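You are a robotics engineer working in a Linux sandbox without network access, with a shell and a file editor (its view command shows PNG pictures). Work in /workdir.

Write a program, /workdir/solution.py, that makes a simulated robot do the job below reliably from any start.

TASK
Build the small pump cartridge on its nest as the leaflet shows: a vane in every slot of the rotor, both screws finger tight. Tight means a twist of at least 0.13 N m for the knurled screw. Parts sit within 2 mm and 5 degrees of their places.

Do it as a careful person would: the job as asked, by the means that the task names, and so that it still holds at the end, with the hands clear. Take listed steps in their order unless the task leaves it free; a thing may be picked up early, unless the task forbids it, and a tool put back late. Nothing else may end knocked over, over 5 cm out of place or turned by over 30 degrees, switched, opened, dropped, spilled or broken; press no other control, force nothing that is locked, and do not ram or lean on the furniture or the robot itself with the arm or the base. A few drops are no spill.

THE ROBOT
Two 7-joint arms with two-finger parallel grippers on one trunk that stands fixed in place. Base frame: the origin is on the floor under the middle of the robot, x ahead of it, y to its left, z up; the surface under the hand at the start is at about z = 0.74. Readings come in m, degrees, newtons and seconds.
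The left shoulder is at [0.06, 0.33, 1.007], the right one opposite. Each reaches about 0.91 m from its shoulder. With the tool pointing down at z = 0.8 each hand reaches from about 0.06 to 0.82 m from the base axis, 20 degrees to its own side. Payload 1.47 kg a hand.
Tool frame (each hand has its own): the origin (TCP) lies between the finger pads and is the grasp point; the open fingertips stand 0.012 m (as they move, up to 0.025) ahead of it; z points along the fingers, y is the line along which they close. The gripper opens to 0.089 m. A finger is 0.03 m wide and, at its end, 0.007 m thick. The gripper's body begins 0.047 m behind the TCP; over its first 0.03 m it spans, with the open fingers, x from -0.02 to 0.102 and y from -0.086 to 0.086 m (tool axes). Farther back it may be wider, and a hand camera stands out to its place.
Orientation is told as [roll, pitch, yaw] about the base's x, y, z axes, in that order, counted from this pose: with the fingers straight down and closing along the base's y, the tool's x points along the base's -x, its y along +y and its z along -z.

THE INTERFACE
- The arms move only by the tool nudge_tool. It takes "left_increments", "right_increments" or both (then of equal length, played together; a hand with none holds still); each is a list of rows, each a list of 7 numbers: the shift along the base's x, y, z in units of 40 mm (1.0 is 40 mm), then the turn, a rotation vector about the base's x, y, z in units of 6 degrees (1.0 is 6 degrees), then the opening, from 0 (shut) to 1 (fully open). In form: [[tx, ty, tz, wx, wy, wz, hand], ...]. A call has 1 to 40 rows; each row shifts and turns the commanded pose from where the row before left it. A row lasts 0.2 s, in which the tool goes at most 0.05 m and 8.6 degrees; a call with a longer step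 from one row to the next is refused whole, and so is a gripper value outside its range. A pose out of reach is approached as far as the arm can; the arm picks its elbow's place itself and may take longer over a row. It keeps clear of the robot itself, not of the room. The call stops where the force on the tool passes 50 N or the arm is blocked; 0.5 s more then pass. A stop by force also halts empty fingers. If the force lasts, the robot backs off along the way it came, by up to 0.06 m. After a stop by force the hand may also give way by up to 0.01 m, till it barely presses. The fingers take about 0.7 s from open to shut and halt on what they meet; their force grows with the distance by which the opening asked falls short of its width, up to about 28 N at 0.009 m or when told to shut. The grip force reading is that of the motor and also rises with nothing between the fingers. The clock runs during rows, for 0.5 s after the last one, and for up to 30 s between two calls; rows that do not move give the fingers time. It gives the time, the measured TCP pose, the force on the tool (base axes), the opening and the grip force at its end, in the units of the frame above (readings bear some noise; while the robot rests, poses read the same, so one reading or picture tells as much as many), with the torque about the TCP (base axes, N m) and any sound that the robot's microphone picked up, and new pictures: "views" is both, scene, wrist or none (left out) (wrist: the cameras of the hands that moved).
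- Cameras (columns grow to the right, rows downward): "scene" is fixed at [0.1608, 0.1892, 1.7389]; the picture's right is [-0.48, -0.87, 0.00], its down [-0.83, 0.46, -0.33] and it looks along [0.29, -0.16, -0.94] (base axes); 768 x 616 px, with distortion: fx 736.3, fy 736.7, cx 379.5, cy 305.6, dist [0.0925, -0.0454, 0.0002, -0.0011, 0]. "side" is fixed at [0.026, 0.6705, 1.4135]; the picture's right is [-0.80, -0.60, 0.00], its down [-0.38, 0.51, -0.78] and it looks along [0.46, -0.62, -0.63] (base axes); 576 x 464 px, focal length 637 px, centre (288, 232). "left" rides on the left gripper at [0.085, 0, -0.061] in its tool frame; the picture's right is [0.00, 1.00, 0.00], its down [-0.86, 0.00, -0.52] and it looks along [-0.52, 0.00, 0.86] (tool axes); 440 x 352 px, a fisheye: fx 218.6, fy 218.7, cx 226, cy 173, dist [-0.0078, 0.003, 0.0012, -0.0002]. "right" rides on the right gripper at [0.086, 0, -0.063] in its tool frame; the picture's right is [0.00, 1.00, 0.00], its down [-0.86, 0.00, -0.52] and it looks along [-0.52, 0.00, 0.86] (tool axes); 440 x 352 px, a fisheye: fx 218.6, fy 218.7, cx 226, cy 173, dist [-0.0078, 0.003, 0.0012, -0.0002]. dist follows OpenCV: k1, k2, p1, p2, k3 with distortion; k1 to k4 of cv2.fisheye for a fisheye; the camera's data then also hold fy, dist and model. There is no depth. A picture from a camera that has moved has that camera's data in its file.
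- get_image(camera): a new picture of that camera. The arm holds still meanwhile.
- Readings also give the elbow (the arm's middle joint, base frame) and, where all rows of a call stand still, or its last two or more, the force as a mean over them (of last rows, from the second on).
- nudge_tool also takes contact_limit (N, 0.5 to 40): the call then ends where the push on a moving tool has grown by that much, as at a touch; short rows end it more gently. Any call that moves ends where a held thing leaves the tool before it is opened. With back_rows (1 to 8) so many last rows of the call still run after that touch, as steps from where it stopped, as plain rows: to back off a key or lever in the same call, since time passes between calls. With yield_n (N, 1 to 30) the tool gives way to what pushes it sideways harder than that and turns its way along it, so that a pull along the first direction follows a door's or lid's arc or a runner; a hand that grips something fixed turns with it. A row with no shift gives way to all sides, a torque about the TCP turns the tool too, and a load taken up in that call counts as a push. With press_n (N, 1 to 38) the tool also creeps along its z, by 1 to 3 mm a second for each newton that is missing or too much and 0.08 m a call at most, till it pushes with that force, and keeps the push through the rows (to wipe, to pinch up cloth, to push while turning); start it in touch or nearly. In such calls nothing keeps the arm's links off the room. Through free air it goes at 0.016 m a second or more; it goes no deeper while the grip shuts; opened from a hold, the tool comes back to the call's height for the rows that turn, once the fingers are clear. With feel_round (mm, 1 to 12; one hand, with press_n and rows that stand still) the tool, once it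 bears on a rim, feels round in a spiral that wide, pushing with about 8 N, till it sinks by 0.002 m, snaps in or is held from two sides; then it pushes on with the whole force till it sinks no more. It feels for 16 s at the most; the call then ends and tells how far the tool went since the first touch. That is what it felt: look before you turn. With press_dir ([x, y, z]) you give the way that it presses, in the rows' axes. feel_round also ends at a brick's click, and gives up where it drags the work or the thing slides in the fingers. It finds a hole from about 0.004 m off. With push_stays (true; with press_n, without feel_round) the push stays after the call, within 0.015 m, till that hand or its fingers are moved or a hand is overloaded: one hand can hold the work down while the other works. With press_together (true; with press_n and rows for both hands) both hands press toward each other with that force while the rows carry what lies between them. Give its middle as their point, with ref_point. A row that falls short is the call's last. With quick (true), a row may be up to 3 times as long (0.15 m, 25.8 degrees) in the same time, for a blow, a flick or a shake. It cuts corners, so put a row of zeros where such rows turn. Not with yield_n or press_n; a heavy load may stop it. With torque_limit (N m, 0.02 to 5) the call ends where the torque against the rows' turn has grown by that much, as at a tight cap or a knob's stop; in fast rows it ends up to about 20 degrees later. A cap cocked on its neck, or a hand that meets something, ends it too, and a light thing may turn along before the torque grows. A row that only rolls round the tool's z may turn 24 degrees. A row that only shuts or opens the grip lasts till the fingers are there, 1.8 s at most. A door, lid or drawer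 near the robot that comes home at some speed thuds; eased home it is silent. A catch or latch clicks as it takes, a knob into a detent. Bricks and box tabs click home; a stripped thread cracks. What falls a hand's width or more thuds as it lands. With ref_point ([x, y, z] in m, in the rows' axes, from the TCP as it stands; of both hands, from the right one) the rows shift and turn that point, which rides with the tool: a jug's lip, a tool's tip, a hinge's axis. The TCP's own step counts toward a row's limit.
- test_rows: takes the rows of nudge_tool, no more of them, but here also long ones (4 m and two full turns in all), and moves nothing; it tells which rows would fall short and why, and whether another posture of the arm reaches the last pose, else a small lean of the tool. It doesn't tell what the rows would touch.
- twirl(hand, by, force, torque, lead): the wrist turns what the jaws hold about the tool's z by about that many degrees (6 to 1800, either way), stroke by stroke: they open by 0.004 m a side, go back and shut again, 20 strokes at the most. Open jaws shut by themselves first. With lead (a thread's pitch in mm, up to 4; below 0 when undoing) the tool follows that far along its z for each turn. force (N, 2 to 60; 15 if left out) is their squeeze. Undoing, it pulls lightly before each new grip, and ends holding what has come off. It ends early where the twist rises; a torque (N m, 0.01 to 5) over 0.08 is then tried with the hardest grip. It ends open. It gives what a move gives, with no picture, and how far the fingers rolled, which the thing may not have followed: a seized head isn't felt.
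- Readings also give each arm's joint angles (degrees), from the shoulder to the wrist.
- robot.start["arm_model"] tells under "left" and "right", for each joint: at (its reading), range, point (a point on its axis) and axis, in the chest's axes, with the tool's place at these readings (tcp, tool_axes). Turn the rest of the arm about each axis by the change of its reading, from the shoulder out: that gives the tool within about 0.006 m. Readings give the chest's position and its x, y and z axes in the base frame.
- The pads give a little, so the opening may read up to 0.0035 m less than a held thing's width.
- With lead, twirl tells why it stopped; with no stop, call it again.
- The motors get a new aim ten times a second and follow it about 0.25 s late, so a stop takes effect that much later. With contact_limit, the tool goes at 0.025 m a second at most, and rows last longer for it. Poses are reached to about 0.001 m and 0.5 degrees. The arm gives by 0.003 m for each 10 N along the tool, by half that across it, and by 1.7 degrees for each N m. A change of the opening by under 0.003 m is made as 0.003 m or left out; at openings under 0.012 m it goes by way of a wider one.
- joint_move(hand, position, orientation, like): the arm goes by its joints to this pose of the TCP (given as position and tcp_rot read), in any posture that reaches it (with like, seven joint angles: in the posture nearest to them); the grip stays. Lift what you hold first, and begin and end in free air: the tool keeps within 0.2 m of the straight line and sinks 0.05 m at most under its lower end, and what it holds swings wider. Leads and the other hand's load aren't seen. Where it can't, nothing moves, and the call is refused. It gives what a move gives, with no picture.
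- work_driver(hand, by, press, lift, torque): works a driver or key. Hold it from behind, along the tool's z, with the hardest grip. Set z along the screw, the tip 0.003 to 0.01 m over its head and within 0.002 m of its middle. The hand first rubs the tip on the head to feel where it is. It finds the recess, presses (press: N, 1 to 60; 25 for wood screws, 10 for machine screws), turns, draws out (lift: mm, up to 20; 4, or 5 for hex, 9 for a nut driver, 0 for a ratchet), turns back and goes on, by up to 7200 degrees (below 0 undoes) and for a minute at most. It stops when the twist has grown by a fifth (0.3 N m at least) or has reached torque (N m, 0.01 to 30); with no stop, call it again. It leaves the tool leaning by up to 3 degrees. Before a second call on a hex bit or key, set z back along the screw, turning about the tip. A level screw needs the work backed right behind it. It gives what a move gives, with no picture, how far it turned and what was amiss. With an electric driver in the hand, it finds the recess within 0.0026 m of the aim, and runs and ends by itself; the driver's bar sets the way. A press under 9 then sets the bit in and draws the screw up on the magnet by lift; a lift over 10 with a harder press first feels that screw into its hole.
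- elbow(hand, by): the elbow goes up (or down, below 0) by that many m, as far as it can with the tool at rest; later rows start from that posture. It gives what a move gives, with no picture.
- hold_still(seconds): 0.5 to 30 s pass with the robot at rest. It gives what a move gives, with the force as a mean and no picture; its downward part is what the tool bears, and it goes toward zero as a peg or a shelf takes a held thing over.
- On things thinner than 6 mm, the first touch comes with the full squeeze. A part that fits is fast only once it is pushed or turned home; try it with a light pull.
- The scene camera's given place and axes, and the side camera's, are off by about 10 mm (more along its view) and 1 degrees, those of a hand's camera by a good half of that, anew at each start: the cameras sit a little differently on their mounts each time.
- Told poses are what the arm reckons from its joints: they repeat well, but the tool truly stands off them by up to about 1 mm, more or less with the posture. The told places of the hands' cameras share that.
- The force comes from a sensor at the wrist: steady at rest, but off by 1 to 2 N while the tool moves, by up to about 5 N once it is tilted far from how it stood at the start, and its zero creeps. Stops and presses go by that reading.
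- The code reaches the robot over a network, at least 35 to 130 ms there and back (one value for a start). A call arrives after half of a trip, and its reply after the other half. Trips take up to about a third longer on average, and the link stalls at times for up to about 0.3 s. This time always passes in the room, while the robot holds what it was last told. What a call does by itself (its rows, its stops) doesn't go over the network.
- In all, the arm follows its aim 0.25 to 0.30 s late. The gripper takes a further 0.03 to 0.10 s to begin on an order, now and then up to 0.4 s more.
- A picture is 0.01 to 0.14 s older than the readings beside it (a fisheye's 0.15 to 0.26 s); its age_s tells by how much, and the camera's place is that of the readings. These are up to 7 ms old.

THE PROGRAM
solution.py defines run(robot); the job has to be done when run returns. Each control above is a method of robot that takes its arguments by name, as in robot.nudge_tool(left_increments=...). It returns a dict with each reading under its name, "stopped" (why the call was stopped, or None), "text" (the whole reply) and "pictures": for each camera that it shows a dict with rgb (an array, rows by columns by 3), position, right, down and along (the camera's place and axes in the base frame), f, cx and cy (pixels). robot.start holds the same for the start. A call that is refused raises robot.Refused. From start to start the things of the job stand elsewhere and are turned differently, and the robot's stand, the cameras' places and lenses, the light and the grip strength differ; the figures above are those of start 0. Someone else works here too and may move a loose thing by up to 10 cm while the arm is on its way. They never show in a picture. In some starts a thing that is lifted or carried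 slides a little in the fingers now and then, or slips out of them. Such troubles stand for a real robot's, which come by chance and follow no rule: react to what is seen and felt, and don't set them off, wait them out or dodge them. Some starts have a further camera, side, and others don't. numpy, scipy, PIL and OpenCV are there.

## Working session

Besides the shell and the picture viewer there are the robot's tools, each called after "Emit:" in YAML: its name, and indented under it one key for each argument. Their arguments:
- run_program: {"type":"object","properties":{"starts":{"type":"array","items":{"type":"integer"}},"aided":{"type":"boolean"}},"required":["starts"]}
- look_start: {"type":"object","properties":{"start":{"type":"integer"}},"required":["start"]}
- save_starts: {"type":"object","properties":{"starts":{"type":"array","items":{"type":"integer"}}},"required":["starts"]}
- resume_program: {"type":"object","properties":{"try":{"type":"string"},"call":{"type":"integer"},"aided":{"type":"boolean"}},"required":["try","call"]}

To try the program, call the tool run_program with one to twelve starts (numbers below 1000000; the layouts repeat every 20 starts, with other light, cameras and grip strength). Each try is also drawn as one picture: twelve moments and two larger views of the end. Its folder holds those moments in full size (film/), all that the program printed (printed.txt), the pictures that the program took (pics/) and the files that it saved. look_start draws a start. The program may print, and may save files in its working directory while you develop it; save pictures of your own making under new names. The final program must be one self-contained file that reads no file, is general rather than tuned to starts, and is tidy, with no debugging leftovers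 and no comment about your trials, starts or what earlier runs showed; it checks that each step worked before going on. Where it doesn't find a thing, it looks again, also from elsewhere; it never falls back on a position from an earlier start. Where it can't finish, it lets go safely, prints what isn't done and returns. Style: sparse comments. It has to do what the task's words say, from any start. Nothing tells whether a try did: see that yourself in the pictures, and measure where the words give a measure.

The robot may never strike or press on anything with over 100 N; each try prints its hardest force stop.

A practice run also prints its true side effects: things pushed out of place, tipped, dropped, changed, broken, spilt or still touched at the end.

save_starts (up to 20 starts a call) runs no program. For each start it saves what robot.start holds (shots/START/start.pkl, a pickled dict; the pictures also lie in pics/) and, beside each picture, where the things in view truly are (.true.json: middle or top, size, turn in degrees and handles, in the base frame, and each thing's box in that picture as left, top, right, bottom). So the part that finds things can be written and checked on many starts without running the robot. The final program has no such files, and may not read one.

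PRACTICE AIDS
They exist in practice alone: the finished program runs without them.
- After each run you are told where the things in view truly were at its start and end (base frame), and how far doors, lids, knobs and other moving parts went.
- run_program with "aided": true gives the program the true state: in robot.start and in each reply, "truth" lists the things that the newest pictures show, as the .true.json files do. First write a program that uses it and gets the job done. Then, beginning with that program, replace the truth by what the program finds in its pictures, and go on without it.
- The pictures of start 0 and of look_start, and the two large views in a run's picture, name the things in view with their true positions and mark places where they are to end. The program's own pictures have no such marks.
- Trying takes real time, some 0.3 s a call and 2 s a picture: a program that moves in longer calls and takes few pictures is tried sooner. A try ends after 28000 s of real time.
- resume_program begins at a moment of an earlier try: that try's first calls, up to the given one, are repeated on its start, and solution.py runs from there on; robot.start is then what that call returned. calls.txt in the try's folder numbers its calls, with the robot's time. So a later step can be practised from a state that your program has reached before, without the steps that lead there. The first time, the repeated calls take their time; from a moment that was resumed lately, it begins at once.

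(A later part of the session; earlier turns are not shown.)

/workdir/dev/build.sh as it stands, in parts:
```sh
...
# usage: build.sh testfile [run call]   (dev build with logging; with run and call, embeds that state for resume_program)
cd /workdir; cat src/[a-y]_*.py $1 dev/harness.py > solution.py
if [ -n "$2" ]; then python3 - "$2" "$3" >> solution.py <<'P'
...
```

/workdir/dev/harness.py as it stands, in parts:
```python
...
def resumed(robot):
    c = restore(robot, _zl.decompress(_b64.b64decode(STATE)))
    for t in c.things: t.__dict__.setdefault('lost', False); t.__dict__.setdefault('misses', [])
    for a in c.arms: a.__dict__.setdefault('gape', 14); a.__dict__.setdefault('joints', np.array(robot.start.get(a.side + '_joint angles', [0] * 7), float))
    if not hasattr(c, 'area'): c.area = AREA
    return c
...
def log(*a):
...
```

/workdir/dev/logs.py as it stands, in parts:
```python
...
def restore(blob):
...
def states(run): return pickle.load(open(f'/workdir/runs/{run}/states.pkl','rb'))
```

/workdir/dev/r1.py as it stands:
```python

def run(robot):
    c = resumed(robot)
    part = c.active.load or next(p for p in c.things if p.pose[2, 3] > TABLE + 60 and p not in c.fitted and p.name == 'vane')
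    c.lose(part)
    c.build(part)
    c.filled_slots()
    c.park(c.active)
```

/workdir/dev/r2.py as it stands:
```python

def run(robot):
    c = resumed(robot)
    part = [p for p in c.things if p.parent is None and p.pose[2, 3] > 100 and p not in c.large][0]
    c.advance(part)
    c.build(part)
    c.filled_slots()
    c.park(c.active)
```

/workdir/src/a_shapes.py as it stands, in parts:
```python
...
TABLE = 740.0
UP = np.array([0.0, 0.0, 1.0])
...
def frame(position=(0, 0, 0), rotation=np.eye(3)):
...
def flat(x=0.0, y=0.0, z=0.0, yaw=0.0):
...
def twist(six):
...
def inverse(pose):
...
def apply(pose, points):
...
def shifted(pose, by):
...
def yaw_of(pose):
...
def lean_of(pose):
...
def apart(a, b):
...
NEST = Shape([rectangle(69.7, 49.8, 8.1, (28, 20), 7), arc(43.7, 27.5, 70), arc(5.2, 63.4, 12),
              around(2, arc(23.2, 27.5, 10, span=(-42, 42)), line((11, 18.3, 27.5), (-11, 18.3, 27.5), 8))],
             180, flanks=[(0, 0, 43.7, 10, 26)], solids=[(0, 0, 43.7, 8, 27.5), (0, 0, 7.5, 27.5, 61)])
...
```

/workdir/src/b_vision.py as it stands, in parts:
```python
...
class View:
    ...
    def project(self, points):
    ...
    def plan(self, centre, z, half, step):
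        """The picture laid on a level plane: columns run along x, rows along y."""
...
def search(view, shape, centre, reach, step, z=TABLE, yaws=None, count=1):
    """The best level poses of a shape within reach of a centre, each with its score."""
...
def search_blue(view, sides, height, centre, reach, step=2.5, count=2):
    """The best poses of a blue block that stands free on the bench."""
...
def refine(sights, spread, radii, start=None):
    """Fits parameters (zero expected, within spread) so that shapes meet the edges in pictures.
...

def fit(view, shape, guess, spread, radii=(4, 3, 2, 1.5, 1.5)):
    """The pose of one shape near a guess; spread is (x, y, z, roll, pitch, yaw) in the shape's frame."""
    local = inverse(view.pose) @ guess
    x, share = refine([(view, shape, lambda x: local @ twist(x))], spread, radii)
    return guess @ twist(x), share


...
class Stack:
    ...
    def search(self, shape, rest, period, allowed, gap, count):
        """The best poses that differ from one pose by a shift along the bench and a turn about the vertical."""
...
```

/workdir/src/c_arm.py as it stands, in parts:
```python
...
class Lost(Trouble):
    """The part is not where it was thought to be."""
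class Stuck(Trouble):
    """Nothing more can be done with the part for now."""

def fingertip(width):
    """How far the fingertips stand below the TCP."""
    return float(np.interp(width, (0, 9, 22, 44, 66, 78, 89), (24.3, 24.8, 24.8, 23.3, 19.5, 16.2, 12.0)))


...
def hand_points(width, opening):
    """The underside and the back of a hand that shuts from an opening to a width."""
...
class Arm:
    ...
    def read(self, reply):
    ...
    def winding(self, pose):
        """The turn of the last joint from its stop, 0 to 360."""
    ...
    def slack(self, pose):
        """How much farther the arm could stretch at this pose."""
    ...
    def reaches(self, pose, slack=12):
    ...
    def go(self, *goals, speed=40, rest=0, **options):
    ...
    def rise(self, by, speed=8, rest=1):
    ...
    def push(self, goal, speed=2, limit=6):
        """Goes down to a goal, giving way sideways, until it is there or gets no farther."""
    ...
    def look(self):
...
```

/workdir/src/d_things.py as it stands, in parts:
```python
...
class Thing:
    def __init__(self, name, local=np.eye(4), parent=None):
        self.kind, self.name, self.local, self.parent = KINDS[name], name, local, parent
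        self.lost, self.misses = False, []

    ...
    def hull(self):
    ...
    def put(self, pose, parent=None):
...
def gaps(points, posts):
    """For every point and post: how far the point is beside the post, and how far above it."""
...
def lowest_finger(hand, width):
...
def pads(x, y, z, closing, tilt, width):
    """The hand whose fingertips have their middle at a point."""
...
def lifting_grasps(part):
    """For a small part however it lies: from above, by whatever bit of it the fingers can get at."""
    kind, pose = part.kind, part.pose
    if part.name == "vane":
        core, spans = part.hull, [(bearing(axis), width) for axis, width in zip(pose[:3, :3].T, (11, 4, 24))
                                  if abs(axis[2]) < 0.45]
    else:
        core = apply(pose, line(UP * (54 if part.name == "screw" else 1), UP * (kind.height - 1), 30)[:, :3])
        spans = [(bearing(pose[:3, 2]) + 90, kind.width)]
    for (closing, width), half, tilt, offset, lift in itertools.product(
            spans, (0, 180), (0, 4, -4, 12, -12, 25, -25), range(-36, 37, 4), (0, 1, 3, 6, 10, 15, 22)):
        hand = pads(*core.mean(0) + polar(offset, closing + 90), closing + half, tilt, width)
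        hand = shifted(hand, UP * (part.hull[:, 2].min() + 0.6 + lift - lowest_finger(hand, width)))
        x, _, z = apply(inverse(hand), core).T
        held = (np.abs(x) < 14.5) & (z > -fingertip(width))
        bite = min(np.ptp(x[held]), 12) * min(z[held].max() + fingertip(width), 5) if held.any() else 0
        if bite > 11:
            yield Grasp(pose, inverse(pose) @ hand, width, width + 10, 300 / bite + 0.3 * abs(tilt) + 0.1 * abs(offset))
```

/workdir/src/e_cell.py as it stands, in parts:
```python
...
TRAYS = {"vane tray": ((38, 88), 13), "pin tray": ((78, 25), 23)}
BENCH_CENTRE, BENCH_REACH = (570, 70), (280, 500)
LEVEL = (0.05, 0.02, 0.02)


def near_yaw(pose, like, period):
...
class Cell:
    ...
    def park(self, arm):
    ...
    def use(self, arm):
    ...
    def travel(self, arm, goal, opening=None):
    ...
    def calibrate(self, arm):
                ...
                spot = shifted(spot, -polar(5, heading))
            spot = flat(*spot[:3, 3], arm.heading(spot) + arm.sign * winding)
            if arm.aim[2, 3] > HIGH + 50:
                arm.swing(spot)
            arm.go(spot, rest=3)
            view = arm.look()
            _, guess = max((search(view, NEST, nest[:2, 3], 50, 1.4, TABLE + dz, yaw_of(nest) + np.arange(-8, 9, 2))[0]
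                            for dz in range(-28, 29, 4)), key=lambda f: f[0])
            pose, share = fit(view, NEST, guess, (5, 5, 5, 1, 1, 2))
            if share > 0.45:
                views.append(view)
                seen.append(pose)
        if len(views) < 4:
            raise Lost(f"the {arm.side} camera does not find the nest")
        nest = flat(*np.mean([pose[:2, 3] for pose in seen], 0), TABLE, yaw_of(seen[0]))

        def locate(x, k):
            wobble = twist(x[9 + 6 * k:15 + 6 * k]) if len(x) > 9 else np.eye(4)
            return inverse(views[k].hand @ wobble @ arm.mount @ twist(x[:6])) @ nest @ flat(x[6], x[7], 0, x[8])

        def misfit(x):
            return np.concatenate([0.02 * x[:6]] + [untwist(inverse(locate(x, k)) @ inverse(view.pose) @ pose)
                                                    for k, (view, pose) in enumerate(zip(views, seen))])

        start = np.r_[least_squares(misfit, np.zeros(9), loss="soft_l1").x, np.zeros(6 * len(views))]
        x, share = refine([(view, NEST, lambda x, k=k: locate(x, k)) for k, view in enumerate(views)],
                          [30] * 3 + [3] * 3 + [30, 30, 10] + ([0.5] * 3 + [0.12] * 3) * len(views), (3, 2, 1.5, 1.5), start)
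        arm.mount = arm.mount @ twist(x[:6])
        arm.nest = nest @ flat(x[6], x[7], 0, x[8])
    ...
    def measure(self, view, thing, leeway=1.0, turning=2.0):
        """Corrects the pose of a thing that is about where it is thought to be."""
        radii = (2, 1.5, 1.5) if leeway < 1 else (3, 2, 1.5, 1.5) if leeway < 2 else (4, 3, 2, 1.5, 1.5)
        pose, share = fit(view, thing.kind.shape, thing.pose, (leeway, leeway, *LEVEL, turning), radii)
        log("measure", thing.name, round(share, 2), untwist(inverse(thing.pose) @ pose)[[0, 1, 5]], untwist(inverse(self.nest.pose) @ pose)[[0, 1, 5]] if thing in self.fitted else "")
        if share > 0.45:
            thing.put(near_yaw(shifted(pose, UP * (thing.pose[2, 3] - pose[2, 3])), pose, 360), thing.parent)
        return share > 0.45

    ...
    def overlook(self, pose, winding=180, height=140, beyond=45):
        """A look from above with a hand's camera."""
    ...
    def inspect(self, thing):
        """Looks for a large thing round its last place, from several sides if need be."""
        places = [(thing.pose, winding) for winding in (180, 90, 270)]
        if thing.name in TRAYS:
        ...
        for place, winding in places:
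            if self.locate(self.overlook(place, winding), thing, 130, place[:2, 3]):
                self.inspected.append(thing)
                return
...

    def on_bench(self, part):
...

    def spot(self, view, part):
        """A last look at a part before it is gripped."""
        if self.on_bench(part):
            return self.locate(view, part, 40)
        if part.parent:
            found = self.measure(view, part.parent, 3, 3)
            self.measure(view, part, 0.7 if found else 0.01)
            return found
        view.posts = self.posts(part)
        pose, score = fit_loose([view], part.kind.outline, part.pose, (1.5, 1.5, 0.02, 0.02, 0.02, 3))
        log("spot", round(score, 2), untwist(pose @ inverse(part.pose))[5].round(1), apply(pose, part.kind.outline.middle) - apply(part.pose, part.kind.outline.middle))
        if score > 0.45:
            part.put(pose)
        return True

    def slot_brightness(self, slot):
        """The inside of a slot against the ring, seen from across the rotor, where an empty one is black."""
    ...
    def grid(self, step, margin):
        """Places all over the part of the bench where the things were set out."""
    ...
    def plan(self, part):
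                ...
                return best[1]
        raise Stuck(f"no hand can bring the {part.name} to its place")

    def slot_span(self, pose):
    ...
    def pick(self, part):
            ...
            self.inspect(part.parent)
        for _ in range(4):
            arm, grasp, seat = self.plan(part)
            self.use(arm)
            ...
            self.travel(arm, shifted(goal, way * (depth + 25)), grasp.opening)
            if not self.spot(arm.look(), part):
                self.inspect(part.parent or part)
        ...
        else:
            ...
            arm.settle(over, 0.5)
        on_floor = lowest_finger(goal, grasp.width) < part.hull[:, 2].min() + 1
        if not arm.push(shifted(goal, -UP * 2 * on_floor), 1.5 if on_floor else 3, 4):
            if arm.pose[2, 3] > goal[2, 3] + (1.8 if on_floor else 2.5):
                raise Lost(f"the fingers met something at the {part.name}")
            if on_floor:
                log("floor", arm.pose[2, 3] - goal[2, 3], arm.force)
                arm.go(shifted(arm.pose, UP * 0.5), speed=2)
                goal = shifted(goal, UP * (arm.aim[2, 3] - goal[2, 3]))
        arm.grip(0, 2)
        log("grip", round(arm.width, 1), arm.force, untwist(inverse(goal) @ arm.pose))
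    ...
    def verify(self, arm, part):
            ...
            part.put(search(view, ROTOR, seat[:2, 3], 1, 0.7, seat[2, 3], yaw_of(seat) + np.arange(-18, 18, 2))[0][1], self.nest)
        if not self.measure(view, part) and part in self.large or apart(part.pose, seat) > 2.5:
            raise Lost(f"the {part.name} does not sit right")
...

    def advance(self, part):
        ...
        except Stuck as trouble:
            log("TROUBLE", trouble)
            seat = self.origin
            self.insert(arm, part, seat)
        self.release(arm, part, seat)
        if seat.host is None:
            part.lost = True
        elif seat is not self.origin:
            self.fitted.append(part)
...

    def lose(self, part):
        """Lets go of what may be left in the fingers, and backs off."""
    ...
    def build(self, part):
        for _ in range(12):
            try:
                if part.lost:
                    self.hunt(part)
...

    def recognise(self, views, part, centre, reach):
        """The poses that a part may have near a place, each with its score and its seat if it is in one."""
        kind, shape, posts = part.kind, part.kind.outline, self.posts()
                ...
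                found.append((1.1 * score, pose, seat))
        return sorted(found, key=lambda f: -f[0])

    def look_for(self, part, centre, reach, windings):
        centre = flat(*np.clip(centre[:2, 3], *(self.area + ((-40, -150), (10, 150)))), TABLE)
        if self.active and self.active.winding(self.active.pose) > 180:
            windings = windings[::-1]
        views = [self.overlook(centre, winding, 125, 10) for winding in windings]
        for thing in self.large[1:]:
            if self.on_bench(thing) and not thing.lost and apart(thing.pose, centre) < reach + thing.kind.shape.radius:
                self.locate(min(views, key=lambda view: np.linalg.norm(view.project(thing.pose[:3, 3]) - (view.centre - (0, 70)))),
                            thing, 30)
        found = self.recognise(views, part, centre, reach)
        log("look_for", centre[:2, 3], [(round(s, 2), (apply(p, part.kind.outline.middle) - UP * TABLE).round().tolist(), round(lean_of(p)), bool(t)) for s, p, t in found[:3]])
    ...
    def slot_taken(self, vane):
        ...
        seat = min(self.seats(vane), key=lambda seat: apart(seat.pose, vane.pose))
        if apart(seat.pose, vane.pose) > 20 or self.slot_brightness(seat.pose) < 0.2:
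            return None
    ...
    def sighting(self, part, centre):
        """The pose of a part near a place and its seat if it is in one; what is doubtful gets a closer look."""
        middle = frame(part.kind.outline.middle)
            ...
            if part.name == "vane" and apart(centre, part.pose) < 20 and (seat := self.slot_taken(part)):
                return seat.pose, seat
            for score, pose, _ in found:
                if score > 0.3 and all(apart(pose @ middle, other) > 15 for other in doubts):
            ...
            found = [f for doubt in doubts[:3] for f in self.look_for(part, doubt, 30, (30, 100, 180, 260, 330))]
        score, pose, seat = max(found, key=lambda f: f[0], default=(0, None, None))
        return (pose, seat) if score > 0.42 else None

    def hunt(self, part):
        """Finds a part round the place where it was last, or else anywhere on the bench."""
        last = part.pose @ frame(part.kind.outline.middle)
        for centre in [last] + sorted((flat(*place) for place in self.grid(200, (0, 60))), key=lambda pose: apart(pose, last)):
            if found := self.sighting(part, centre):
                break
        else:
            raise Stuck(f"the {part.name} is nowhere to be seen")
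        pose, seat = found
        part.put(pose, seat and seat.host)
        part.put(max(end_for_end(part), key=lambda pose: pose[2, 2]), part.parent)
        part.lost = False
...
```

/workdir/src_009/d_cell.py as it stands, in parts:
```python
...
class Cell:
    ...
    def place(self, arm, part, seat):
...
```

```bash
cd /workdir && sed -n '/ 322 TROUBLE/,/ 440 /p' runs/018_start3/log.txt | cut -c1-220 | head -70; grep -h "floor" runs/01[678]*/log.txt | head -40
```

```text
 322 TROUBLE the vane slipped out of the fingers
 323 # hunt vane t 606.1
 331 locate cover [0.82, 0.14, 0.13] [0.87, 0.17, 0.18] [ 0.03 -0.54 -0.03]
 331 locate vane tray [0.6] [0.31] [ 8.77  2.41 -9.17]
 331 look_for [543.53  73.08] [(0.68, [425.0, 1.0, 3.0], 85, False), (0.67, [425.0, 1.0, 3.0], 85, False), (0.66, [425.0, 1.0, 2.0], 90, False)]
 331 found [([0.424, 0.0, 0.742], 103.0, 90)]
 331 # advance vane t None
 331 plan vane ('right', 22.6, 'w', 24, 'lean', 0, 0, 'room', 5.2, 6.0, 'wind', 300, 180, None, [457.0, 67.0])
 333 spot 0.53 -2.0 [-0.21 -2.15 -0.  ]
 336 grip 0.0 [-1.   1.3  2. ] [ 0.16 -0.32  1.01  0.2   0.1  -0.2 ]
 337 TROUBLE the vane is not in the fingers
 337 # hunt vane t 635.9
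 339 swing right [ 47.   8.  -4. 114.   1.  58. 136.] 0.2
 347 locate vane tray [0.64] [0.62] [-0.53 25.49  0.1 ]
 347 locate pin tray [0.35] [0.11] [-24.    20.01  25.37]
 347 look_for [424.71  -1.09] [(0.41, [429.0, -28.0, 25.0], 0, False), (0.39, [429.0, -28.0, 24.0], 3, False), (0.33, [355.0, 107.0, 5.0], 79, False)]
 357 locate vane tray [0.87] [0.97] [  0.01 -25.33  -0.04]
 357 look_for [428.51 -28.44] [(0.75, [437.0, 3.0, 2.0], 90, False), (0.67, [437.0, 3.0, 2.0], 88, False), (0.67, [437.0, 3.0, 2.0], 91, False)]
 367 look_for [383.24 106.86] [(0.28, [353.0, 114.0, 5.0], 89, False), (0.28, [353.0, 114.0, 5.0], 89, False), (0.27, [353.0, 100.0, 5.0], 90, False)]
 371 swing right [ 37. -14.  -4. 138.  -2.  56. -80.] 0.3
 379 locate vane tray [0.98] [0.98] [ 0.02 -0.77  0.13]
 379 look_for [ 383.24 -117.68] [(0.32, [353.0, -85.0, 12.0], 0, False), (0.29, [353.0, -98.0, 12.0], 0, False), (0.28, [353.0, -120.0, 5.0], 90, False)]
 379 found [([0.437, 0.004, 0.742], 102.0, 90)]
 379 # advance vane t None
 379 plan vane ('left', 32.6, 'w', 24, 'lean', 0, 0, 'room', 3.2, 6.0, 'wind', 142, 180, None, [449.0, 302.0])
 381 swing right [-56. -25.  -1. 136.  -0.  70. -56.] 0.7
 382 swing left [ 37.   7.   3. 115.  -0.  58. -38.] 0.4
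 384 spot 0.49 -0.0 [ 0.39 -0.21 -0.  ]
 387 grip 0.0 [-0.7  0.3  4.3] [-0.68  0.16  1.44 -0.2   0.3  -0.14]
 388 TROUBLE the vane is not in the fingers
 388 # hunt vane t 740.0
 396 locate vane tray [0.57] [0.72] [ 0.75  4.56 -0.02]
 396 locate pin tray [0.46] [0.16] [-13.75  -4.48  -5.95]
 396 look_for [437.1    3.18] [(0.66, [432.0, 2.0, 2.0], 90, False), (0.62, [432.0, 2.0, 2.0], 87, False), (0.6, [432.0, 2.0, 2.0], 85, False)]
 396 found [([0.432, 0.002, 0.742], 102.0, 90)]
 396 # advance vane t None
 396 plan vane ('left', 40.0, 'w', 24, 'lean', 0, 0, 'room', 1.8, 6.0, 'wind', 142, 78, None, [440.0, 83.0])
 398 spot 0.6 -0.2 [-0.21 -0.78 -0.  ]
 401 grip 23.7 [-0.2  0.3  2.9] [-0.99  0.63  0.14  0.   -0.    0.04]
 407 over [-0.33  3.42 -0.16 -0.1 ] [-0.1 -0.2  0.3]
 409 down 0 [-0.66  1.34 -0.17 -0.2 ] [-0.1  0.1  0.4]
 409 seated [-0.66  1.34 -0.17 -0.2 ] [-0.1  0.1  0.4]
 411 truth []
 411 # hunt vane t 788.1
 419 locate vane tray [0.23] [0.12] [-23.57  34.97 -36.46]
 419 look_for [448.24  74.95] [(0.84, [448.0, 75.0, 2.0], 90, False), (0.75, [448.0, 75.0, 2.0], 88, False), (0.75, [448.0, 75.0, 2.0], 90, False)]
 419 found [([0.448, 0.075, 0.742], 46.0, 90)]
 419 # advance vane t None
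 419 plan vane ('right', 27.0, 'w', 11, 'lean', 63, 27, 'room', 1.8, 11.6, 'wind', 272, 327, None, [448.0, 291.0])
 421 swing left [-56. -25.  -1. 136.  -0.  70. -57.] 0.5
 422 swing right [ 97.  43. -38.  88. -35.  80. 120.] 0.4
 424 spot 0.64 -0.6 [-0.75 -0.15  0.  ]
 427 grip 11.3 [-0.8  0.2  1.6] [ 0.71  0.62 -0.43  0.11  0.1  -0.05]
 434 over [-0.   -0.57  2.89 -0.11] [-0.6  1.6 -0.8]
 436 down 0 [-0.   -0.47  2.89 -0.11] [-0.4  1.6 -0.6]
 437 seated [-0.   -0.06 -0.33 -0.11] [-0.7  1.7  1.6]
 439 truth [('vane', [0.449, 0.291, 0.752], 0.0, 0)]
 439 # hunt vane t 843.7
 441 swing right [-56. -25.  -1. 136.  -0.  70. -56.] 0.5
 442 swing left [ -5. -11.  12. 135.   3.  56. 134.] 0.7
 450 look_for [448.24 290.51] [(0.71, [449.0, 291.0, 12.0], 0, False), (0.65, [449.0, 291.0, 12.0], 1, False), (0.25, [356.0, 204.0, 6.0], 83, False)]
 450 found [([0.449, 0.291, 0.752], 0.0, 0)]
 450 # advance vane t None
 450 plan vane ('left', 12.6, 'w', 4, 'lean', 0, 0, 'room', 20.0, 3.9, 'wind', 192, 222, 'rotor', [570.0, 106.0])
 452 spot 0.65 -2.4 [ 0.01 -0.26 -0.  ]
 455 grip 3.7 [-0.2 -0.1  0.5] [ 0.19 -0.2   0.23 -0.2   0.4   0.1 ]
 458 measure rotor 0.72 [ 0.33 -0.25  0.3 ] [ -0.6    0.01 -72.45]
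 458 measure ring 0.73 [ 0.    0.1  -0.63] [-0.54 -0.21  1.08]
 463 over [ 0.19 -0.55 25.77 -0.32] [ 0.1 -0.4  0.2]
 465 down 0 [-0.16 -0.34 13.57 -0.32] [ 0.1 -0.2  0.3]
 205 floor -0.5245916043356829 [-0.2 -0.1  1.3]
 492 floor 0.4839105266574961 [-0.2  1.3  0. ]
```

```bash
cd /workdir && cp -r src src_018 && python3 - <<'P'
import re
def sub(path, old, new, count=1):
    s = open(path).read()
    assert s.count(old) >= 1, (path, old)
    if count == 1: assert s.count(old) == 1, (path, old, s.count(old))
    open(path, 'w').write(s.replace(old, new))

V, E, D = 'src/b_vision.py', 'src/e_cell.py', 'src/d_things.py'
sub(V, '''def fit(view, shape, guess, spread, radii=(4, 3, 2, 1.5, 1.5)):
    """The pose of one shape near a guess; spread is (x, y, z, roll, pitch, yaw) in the shape's frame."""
    local = inverse(view.pose) @ guess
    x, share = refine([(view, shape, lambda x: local @ twist(x))], spread, radii)
    return guess @ twist(x), share
''', '''def fit(views, shape, guess, spread, radii=(4, 3, 2, 1.5, 1.5)):
    """The pose of one shape near a guess; spread is (x, y, z, roll, pitch, yaw) in the shape's frame."""
    sights = [(view, shape, lambda x, local=inverse(view.pose) @ guess: local @ twist(x)) for view in views]
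    x, share = refine(sights, spread, radii)
    return guess @ twist(x), share
''')
sub(E, 'pose, share = fit(view, NEST, guess, (5, 5, 5, 1, 1, 2))', 'pose, share = fit([view], NEST, guess, (5, 5, 5, 1, 1, 2))')
sub(E, '''        """Corrects the pose of a thing that is about where it is thought to be."""''',
       '''        """Corrects the pose of a thing that is about where it is thought to be; tells how much of it was seen."""''')
sub(E, 'pose, share = fit(view, thing.kind.shape, thing.pose, (leeway', 'pose, share = fit([view], thing.kind.shape, thing.pose, (leeway')
sub(E, '''        if share > 0.45:
            thing.put(near_yaw(shifted(pose, UP * (thing.pose[2, 3] - pose[2, 3])), pose, 360), thing.parent)
        return share > 0.45

    def locate(self, view, thing, reach, centre=None):
        """Finds a large thing that stands on the bench."""
        centre, shape = thing.pose[:2, 3] if centre is None else centre, thing.kind.shape
        guesses = (search_blue(view, *TRAYS[thing.name], centre, reach, count=1) if thing.name in TRAYS
                   else search(view, shape, centre, reach, 1.0 if reach < 60 else 1.3, count=3))
        fits = [fit(view, shape, guess, (3, 3, *LEVEL, 3)) for _, guess in guesses
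                if all(apart(guess, other.pose) > 30 for other in self.large if other is not thing)]
''', '''        if share > SEEN:
            thing.put(flat(*pose[:2, 3], thing.pose[2, 3], yaw_of(pose)), thing.parent)
        return share

    def locate(self, views, thing, reach, centre=None):
        """Finds a large thing that stands on the bench."""
        centre, shape = thing.pose[:2, 3] if centre is None else centre, thing.kind.shape
        view = min(views, key=lambda view: np.linalg.norm(view.project((*centre, TABLE)) - view.centre + (0, 70)))
        guesses = (search_blue(view, *TRAYS[thing.name], centre, reach, count=1) if thing.name in TRAYS
                   else search(view, shape, centre, reach, 1.0 if reach < 60 else 1.3, count=3))
        fits = [fit(views, shape, guess, (3, 3, *LEVEL, 3)) for _, guess in guesses + [(0, thing.pose)] * (len(views) > 1)
                if all(apart(guess, other.pose) > 30 for other in self.large if other is not thing)]
''')
sub(E, 'LEVEL = (0.05, 0.02, 0.02)\n', 'LEVEL = (0.05, 0.02, 0.02)\nSEEN = 0.45\n')
sub(E, '''            if share > 0.45:
                views.append(view)''', '''            if share > SEEN:
                views.append(view)''')
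sub(E, 'if self.locate(self.overlook(place, winding), thing, 130, place[:2, 3]):', 'if self.locate([self.overlook(place, winding)], thing, 130, place[:2, 3]):')
sub(E, '''    def spot(self, view, part):
        """A last look at a part before it is gripped."""
        if self.on_bench(part):
            return self.locate(view, part, 40)
        if part.parent:
            found = self.measure(view, part.parent, 3, 3)
            self.measure(view, part, 0.7 if found else 0.01)
            return found
''', '''    def spot(self, view, part, wary):
        """A last look at a part before it is gripped."""
        if self.on_bench(part):
            return self.locate([view], part, 40)
        if part.parent:
            return self.measure(view, part.parent, 3, 3) > SEEN and (self.measure(view, part, 0.7) > 0.35 or not wary)
''')
sub(E, '''        if score > 0.45:
            part.put(pose)
        return True''', '''        if score > SEEN:
            part.put(pose)
        return True''')
sub(E, '''        for _ in range(4):
            arm, grasp, seat = self.plan(part)''', '''        for attempt in range(5):
            arm, grasp, seat = self.plan(part)''')
sub(E, 'if not self.spot(arm.look(), part):', 'if not self.spot(arm.look(), part, not attempt):')
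sub(E, '''        on_floor = lowest_finger(goal, grasp.width) < part.hull[:, 2].min() + 1
        if not arm.push(shifted(goal, -UP * 2 * on_floor), 1.5 if on_floor else 3, 4):
            if arm.pose[2, 3] > goal[2, 3] + (1.8 if on_floor else 2.5):
                raise Lost(f"the fingers met something at the {part.name}")
            if on_floor:
                log("floor", arm.pose[2, 3] - goal[2, 3], arm.force)
                arm.go(shifted(arm.pose, UP * 0.5), speed=2)
                goal = shifted(goal, UP * (arm.aim[2, 3] - goal[2, 3]))
''', '''        on_floor = lowest_finger(goal, grasp.width) < part.hull[:, 2].min() + 2
        touched = not arm.push(goal, 2 if on_floor else 3, 4)
        if touched and arm.pose[2, 3] > goal[2, 3] + (1.8 if on_floor else 2.5):
            raise Lost(f"the fingers met something at the {part.name}")
        if on_floor and (touched or arm.go(shifted(arm.aim, -UP * 4), speed=1, contact_limit=2.5)):
            log("floor", touched, arm.pose[2, 3] - goal[2, 3], arm.force)
            goal = shifted(goal, UP * (arm.pose[2, 3] - goal[2, 3]))
''')
sub(E, 'if not self.measure(view, part) and part in self.large or apart(part.pose, seat) > 2.5:', 'if self.measure(view, part) < SEEN and part in self.large or apart(part.pose, seat) > 2.5:')
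sub(E, '''        centre = flat(*np.clip(centre[:2, 3], *(self.area + ((-40, -150), (10, 150)))), TABLE)
        if self.active and self.active.winding(self.active.pose) > 180:
            windings = windings[::-1]
        views = [self.overlook(centre, winding, 125, 10) for winding in windings]
        for thing in self.large[1:]:
            if self.on_bench(thing) and not thing.lost and apart(thing.pose, centre) < reach + thing.kind.shape.radius:
                self.locate(min(views, key=lambda view: np.linalg.norm(view.project(thing.pose[:3, 3]) - (view.centre - (0, 70)))),
                            thing, 30)
''', '''        stand = flat(*np.clip(centre[:2, 3], *(self.area + ((-40, -150), (10, 150)))), TABLE)
        if self.active and self.active.winding(self.active.pose) > 180:
            windings = windings[::-1]
        views = [self.overlook(stand, winding, 125, 10) for winding in windings]
        for thing in self.large[1:]:
            if self.on_bench(thing) and not thing.lost and apart(thing.pose, centre) < reach + thing.kind.shape.radius:
                self.locate(views, thing, 30)
''')
sub(E, 'self.slot_brightness(seat.pose) < 0.2:', 'self.slot_brightness(seat.pose) < 0.37:')
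sub(E, '''        """The pose of a part near a place and its seat if it is in one; what is doubtful gets a closer look."""''',
       '''        """The best guess at a part near a place; what is doubtful gets a closer look."""''')
sub(E, 'return seat.pose, seat\n', 'return 1.0, seat.pose, seat\n')
sub(E, '''        score, pose, seat = max(found, key=lambda f: f[0], default=(0, None, None))
        return (pose, seat) if score > 0.42 else None
''', '''        return max(found, key=lambda f: f[0], default=(0, None, None))
''')
sub(E, '''        last = part.pose @ frame(part.kind.outline.middle)
        for centre in [last] + sorted((flat(*place) for place in self.grid(200, (0, 60))), key=lambda pose: apart(pose, last)):
            if found := self.sighting(part, centre):
                break
        else:
            raise Stuck(f"the {part.name} is nowhere to be seen")
        pose, seat = found
        part.put(pose, seat and seat.host)
''', '''        last, best = part.pose @ frame(part.kind.outline.middle), (0.3, None, None)
        for centre in [last] + sorted((flat(*place) for place in self.grid(200, (0, 60))), key=lambda pose: apart(pose, last)):
            best = max(best, self.sighting(part, centre), key=lambda f: f[0])
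            if best[0] > 0.42:
                break
        _, pose, seat = best
        if pose is None:
            raise Stuck(f"the {part.name} is nowhere to be seen")
        part.sighted.append(apply(pose, part.kind.outline.middle))
        part.put(pose, seat and seat.host)
''')
sub(E, '''        return sorted(found, key=lambda f: -f[0])
''', '''        found = [(score - 0.04 * sum(np.linalg.norm(apply(pose, shape.middle) - at) < 3 for at in part.sighted), pose, seat)
                 for score, pose, seat in found]
        return sorted(found, key=lambda f: -f[0])
''')
sub(D, 'self.lost, self.misses = False, []', 'self.lost, self.misses, self.sighted = False, [], []')
sub(D, 'range(-36, 37, 4), (0, 1, 3, 6, 10, 15, 22)):', 'range(-36, 37, 4), (1, 4, 7, 11, 16, 22)):')
sub(D, 'part.hull[:, 2].min() + 0.6 + lift - lowest_finger', 'part.hull[:, 2].min() + lift - lowest_finger')
sub('dev/harness.py', "t.__dict__.setdefault('misses', [])", "t.__dict__.setdefault('misses', []); t.__dict__.setdefault('sighted', [])")
P
sed -i '/filled_slots/d' dev/r1.py dev/r2.py; cat dev/lib.py; cat dev/cases.py | head -50
```

```text
import glob,pickle,json,time,sys
log=lambda *a: None
exec(compile(''.join(open(f).read() for f in sorted(glob.glob('/workdir/src/[a-y]_*.py'))),'src','exec'))
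from mont import mont
def truth(i):
    th={}
    for f in sorted(glob.glob(f'/workdir/shots/{i}/pics/*.true.json')):
        for t in json.load(open(f))['things']: th[(t['name'],tuple(t['centre']))]=t
    out={}
    for t in th.values(): out.setdefault(t['name'].split()[-1],[]).append(np.r_[np.array(t['centre'])*1000,t['yaw']])
    return out
from drops2 import *
def cases(starts=range(16,26), names=('vane',)):
    for s in starts:
        run=f'014_start{s}'; L,ev=events(run); M,N=mounts(run,L); seen=[]
        for e in ev:
            if 'views' not in e: continue
            T={}
            for j in e['views']:
                for t in L[j][2].get('truth',[]):
                    if e['name'] in t['name']: T[tuple(np.round(t['centre'],3))]=t
            home={'vane':.757,'dowel':.771,'screw':.780}.get(e['name'],0)
            loose=[t for t in T.values() if not (t['tilt']<9 and abs(t['centre'][2]-home)<0.0015)]
            new=[t for t in loose if all(np.linalg.norm(np.array(t['centre'])-q)>0.003 for q in seen)]
            seen+=[np.array(t['centre']) for t in new]
            if e['name'] in names: yield dict(e,start=s,L=L,M=M,N=N,new=new,loose=loose,all=list(T.values()))
if __name__=='__main__':
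    want=[tuple(map(int,a.split(':'))) for a in sys.argv[2:]]; ims=[];lab=[]
    for e in cases(sorted({w[0] for w in want}),('vane','dowel','screw')):
        if (e['start'],e['call']) in want:
            for j in e['views']:
                v=view_at(e['L'],j,e['M']); p=v.project(1000*np.array(e['new'][0]['centre']))
                ims.append(np.clip(cv2.getRectSubPix(v.rgb,(64,64),tuple(map(float,p)))[...,::-1]*1.3,0,255).astype(np.uint8)); lab.append(f"{e['start']}:{e['call']}")
    mont(ims,sys.argv[1],8,3,lab)
```

```bash
cd /workdir && python3 - <<'P'
def sub(path, old, new):
    s = open(path).read()
    assert s.count(old) == 1, (path, old, s.count(old))
    open(path, 'w').write(s.replace(old, new))
E = 'src/e_cell.py'
sub(E, '''        raise Stuck(f"no hand can bring the {part.name} to its place")
''', '''        raise Cramped(f"no hand can bring the {part.name} to its place")
''')
sub('src/c_arm.py', '''def fingertip(width):''', '''class Cramped(Stuck):
    """There is no room for the fingers at the part."""


def fingertip(width):''')
sub(E, '''    def recognise(self, views, part, centre, reach):
''', '''    def way_out(self, part):
        """The arm, the hand on top of a part, and the shift that takes the part where it has the most room."""
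        hull, posts, points = part.hull, self.posts(part), hand_points(0, 0)
        walls, top = posts[posts[:, 6] > hull[:, 2].min() + 2], hull[hull[:, 2] > hull[:, 2].max() - 1.5].mean(0)

        def gap(shift):
            return np.maximum(*gaps(hull + shift, walls)).min()

        def room(hand, shift=0):
            return min(self.room(apply(hand, points) + shift, posts), 5)

        shifts = [(min(gaps(hull + shift, walls)[0].min(), 35) - 0.05 * np.hypot(*(top + shift)[:2] - self.area.mean(0)), shift)
                  for shift in (polar(length, way) for length in (20, 40, 60) for way in range(0, 360, 10))
                  if all(gap(shift * share) > min(gap(0), 1) - 0.6 for share in np.linspace(0, 1, 13))]
        hands = [(0.15 * abs(tilt) + 0.2 * abs(x) + 0.5 * abs(y), pads(*top, closing, tilt, 0) @ flat(-x, y))
                 for closing in range(0, 360, 15) for y in (0, -4, 4) for sign in (-1, 1)
                 for tilt, x in sign * np.array([(0, 3), (0, 9), (0, 12), (10, 13), (22, 13)])]
        hands = [(3 * room(hand) - cost + min(arm.slack(hand), 60) / 30 + (arm is self.active), arm, hand)
                 for cost, hand in hands for arm in self.arms if arm.reaches(hand) and room(hand) > 1]
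        options = [(merit + gain, arm, hand, shift) for merit, arm, hand in hands for gain, shift in shifts]
        for _, arm, hand, shift in sorted(options, key=lambda option: -option[0])[:3000]:
            if arm.reaches(shifted(hand, shift)) and all(room(hand, shift * share / 8) > 1 for share in range(1, 9)):
                log("way out", arm.side, shift, "room", room(hand), "lean", lean_of(hand), "at", apply(inverse(hand), top))
                return arm, hand, shift
        raise Stuck(f"no hand can get at the {part.name}")

    def drag(self, part):
        """Draws a part out of a tight place, under the tips of the shut fingers."""
        arm, hand, shift = self.way_out(part)
        self.use(arm)
        self.travel(arm, shifted(hand, UP * 25), 0.001)
        arm.go(shifted(hand, UP * 6), speed=8, rest=1)
        if arm.go(shifted(hand, -UP * 4), speed=1, contact_limit=2.5):
            log("touch", arm.pose[2, 3] - hand[2, 3], arm.force)
            arm.rise(-1.2)
            log("press", arm.pose[2, 3] - hand[2, 3], arm.force)
            arm.go(shifted(arm.aim, shift), speed=3, contact_limit=12)
            log("dragged", (arm.pose - hand)[:3, 3], arm.force)
        arm.rise(25)
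        part.lost = True

    def recognise(self, views, part, centre, reach):
''')
sub(E, '''        for _ in range(12):
            try:
                if part.lost:''', '''        for _ in range(16):
            try:
                if part.lost:''')
sub(E, '''                log("TROUBLE", trouble)
                self.lose(part)
''', '''                log("TROUBLE", trouble)
                self.lose(part)
            except Cramped:
                if part.parent or part in self.large:
                    raise
                self.drag(part)
''')
P
cat > dev/w1.py <<'P'
from logs import *
import builtins
log=print
for run,call in (('018_start18',270),('018_start2',426),('018_start7',505)):
    c=restore(states(run)[call])
    for t in c.things: t.sighted=[]
    part=[p for p in c.things if p.parent is None and p not in c.large][0]
    import lib; lib.log=print
    t0=time.time()
    print(run, part.name, apply(part.pose,part.kind.outline.middle), lean_of(part.pose), 'area', c.area.ravel())
    try: print(c.way_out(part)[2], time.time()-t0)
    except Exception as e: print(repr(e))
P
cd dev && python3 w1.py
```

```text
018_start18 vane [508.92 -39.86 749.85] 89.99994771881941 area [ 433.32 -226.77  658.92  294.53]
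way out left [-51.96  30.     0.  ] room 2.4215269836316775 lean 0.0 at [  9.   -4.  -24.3]
[-51.96  30.     0.  ] 0.9717707633972168
018_start2 screw [589.1   21.01 747.03] 83.20080651077167 area [ 490.3  -123.69  695.1   355.11]
way out right [ 30.64 -25.71   0.  ] room 5 lean 0.0 at [ -3.    0.  -24.3]
[ 30.64 -25.71   0.  ] 1.4647343158721924
018_start7 screw [ 495.35 -301.68  747.03] 83.20037431522147 area [ 405.87 -262.73  605.87  348.77]
way out right [ -0. -60.   0.] room 5 lean 0.0 at [ -3.    0.  -24.3]
[ -0. -60.   0.] 0.8741445541381836
```

```bash
cd /workdir && cat > dev/r3.py <<'P'

def run(robot):
    c = resumed(robot)
    part = [p for p in c.things if p.parent is None and p not in c.large][0]
    c.build(part)
    c.park(c.active)
P
bash dev/build.sh dev/r3.py 018_start18 270 && ls runs/018_start18 && tail -3 runs/018_start18/calls.txt
```

```text
calls.txt
film
film.png
log.pkl
log.txt
pics
printed.txt
solution.py
states.pkl
338 647.9 s nudge_tool
339 649.8 s nudge_tool
340 652.9 s joint_move
```

Emit:
resume_program:
  try: "018_start18"
  call: 270
  aided: true

```text
start 18: the program ran to its end; ended at 9056 s after 3222 calls; force stops 0; side effects: none; picture: runs/019_start18/film.png
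truly, at the start (base frame, m): outlet plate middle [0.433, -0.031, 0.75], turned 14.0 degrees; small cam ring middle [0.657, 0.296, 0.752], turned -53.0 degrees; slotted rotor middle [0.648, 0.135, 0.752], turned -57.0 degrees; small vane middle [0.431, -0.159, 0.757], turned -9.0 degrees; small vane middle [0.426, -0.193, 0.757], turned -9.0 degrees; small vane middle [0.42, -0.227, 0.757], turned -9.0 degrees; small vane middle [0.415, -0.26, 0.757], turned -9.0 degrees; small vane middle [0.41, -0.294, 0.757], turned -9.0 degrees; small vane middle [0.471, -0.166, 0.757], turned -9.0 degrees; small vane middle [0.465, -0.199, 0.757], turned -9.0 degrees; small vane middle [0.46, -0.233, 0.757], turned -9.0 degrees; small vane middle [0.455, -0.266, 0.757], turned -9.0 degrees; small vane middle [0.449, -0.3, 0.757], turned -9.0 degrees; inlet cover middle [0.512, 0.116, 0.753], turned 85.0 degrees; short dowel middle [0.646, -0.026, 0.771], turned -80.0 degrees; short dowel middle [0.654, -0.065, 0.771], turned -80.0 degrees
truly, at the end (base frame, m): outlet plate middle [0.55, -0.001, 0.77], turned 89.0 degrees; small cam ring middle [0.55, 0.0, 0.792], turned -90.0 degrees; slotted rotor middle [0.55, 0.0, 0.792], turned -90.0 degrees; small vane middle [0.496, -0.032, 0.746], turned 0.0 degrees; small vane middle [0.426, -0.193, 0.757], turned -9.0 degrees; small vane middle [0.42, -0.227, 0.757], turned -9.0 degrees; small vane middle [0.415, -0.26, 0.757], turned -9.0 degrees; small vane middle [0.409, -0.294, 0.757], turned -9.0 degrees; small vane middle [0.537, 0.018, 0.792], turned -54.0 degrees; small vane middle [0.563, -0.018, 0.792], turned -55.0 degrees; small vane middle [0.55, -0.021, 0.792], turned 90.0 degrees; small vane middle [0.55,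 0.022, 0.792], turned 90.0 degrees; small vane middle [0.562, 0.017, 0.792], turned 55.0 degrees; inlet cover middle [0.512, 0.116, 0.753], turned 85.0 degrees; short dowel middle [0.585, -0.001, 0.798], turned -91.0 degrees; short dowel middle [0.514, 0.0, 0.797], turned -90.0 degrees
Traceback (most recent call last):
  File "solution.py", line 1757, in run
    try: _run(r)
         ~~~~^^^
  File "solution.py", line 1694, in run
    c.build(part)
    ~~~~~~~^^^^^^
  File "solution.py", line 1450, in build
    self.hunt(part)
    ~~~~~~~~~^^^^^^
  File "solution.py", line 1749, in g
    return f(self, *a, **k)
  File "solution.py", line 1640, in hunt
    raise Stuck(f"the {part.name} is nowhere to be seen")
<run_path>.Stuck: the vane is nowhere to be seen

 649 TROUBLE the vane is not in the fingers
1018 TROUBLE the vane is not in the fingers
1351 TROUBLE the vane is not in the fingers
1504 TROUBLE the fingers met something at the vane
1854 TROUBLE the vane is not in the fingers
2197 TROUBLE the vane is not in the fingers
2525 TROUBLE the vane is not in the fingers
2810 TROUBLE the vane is not in the fingers
3171 TROUBLE the vane is not in the fingers
 real 7615 cpu 2597
```

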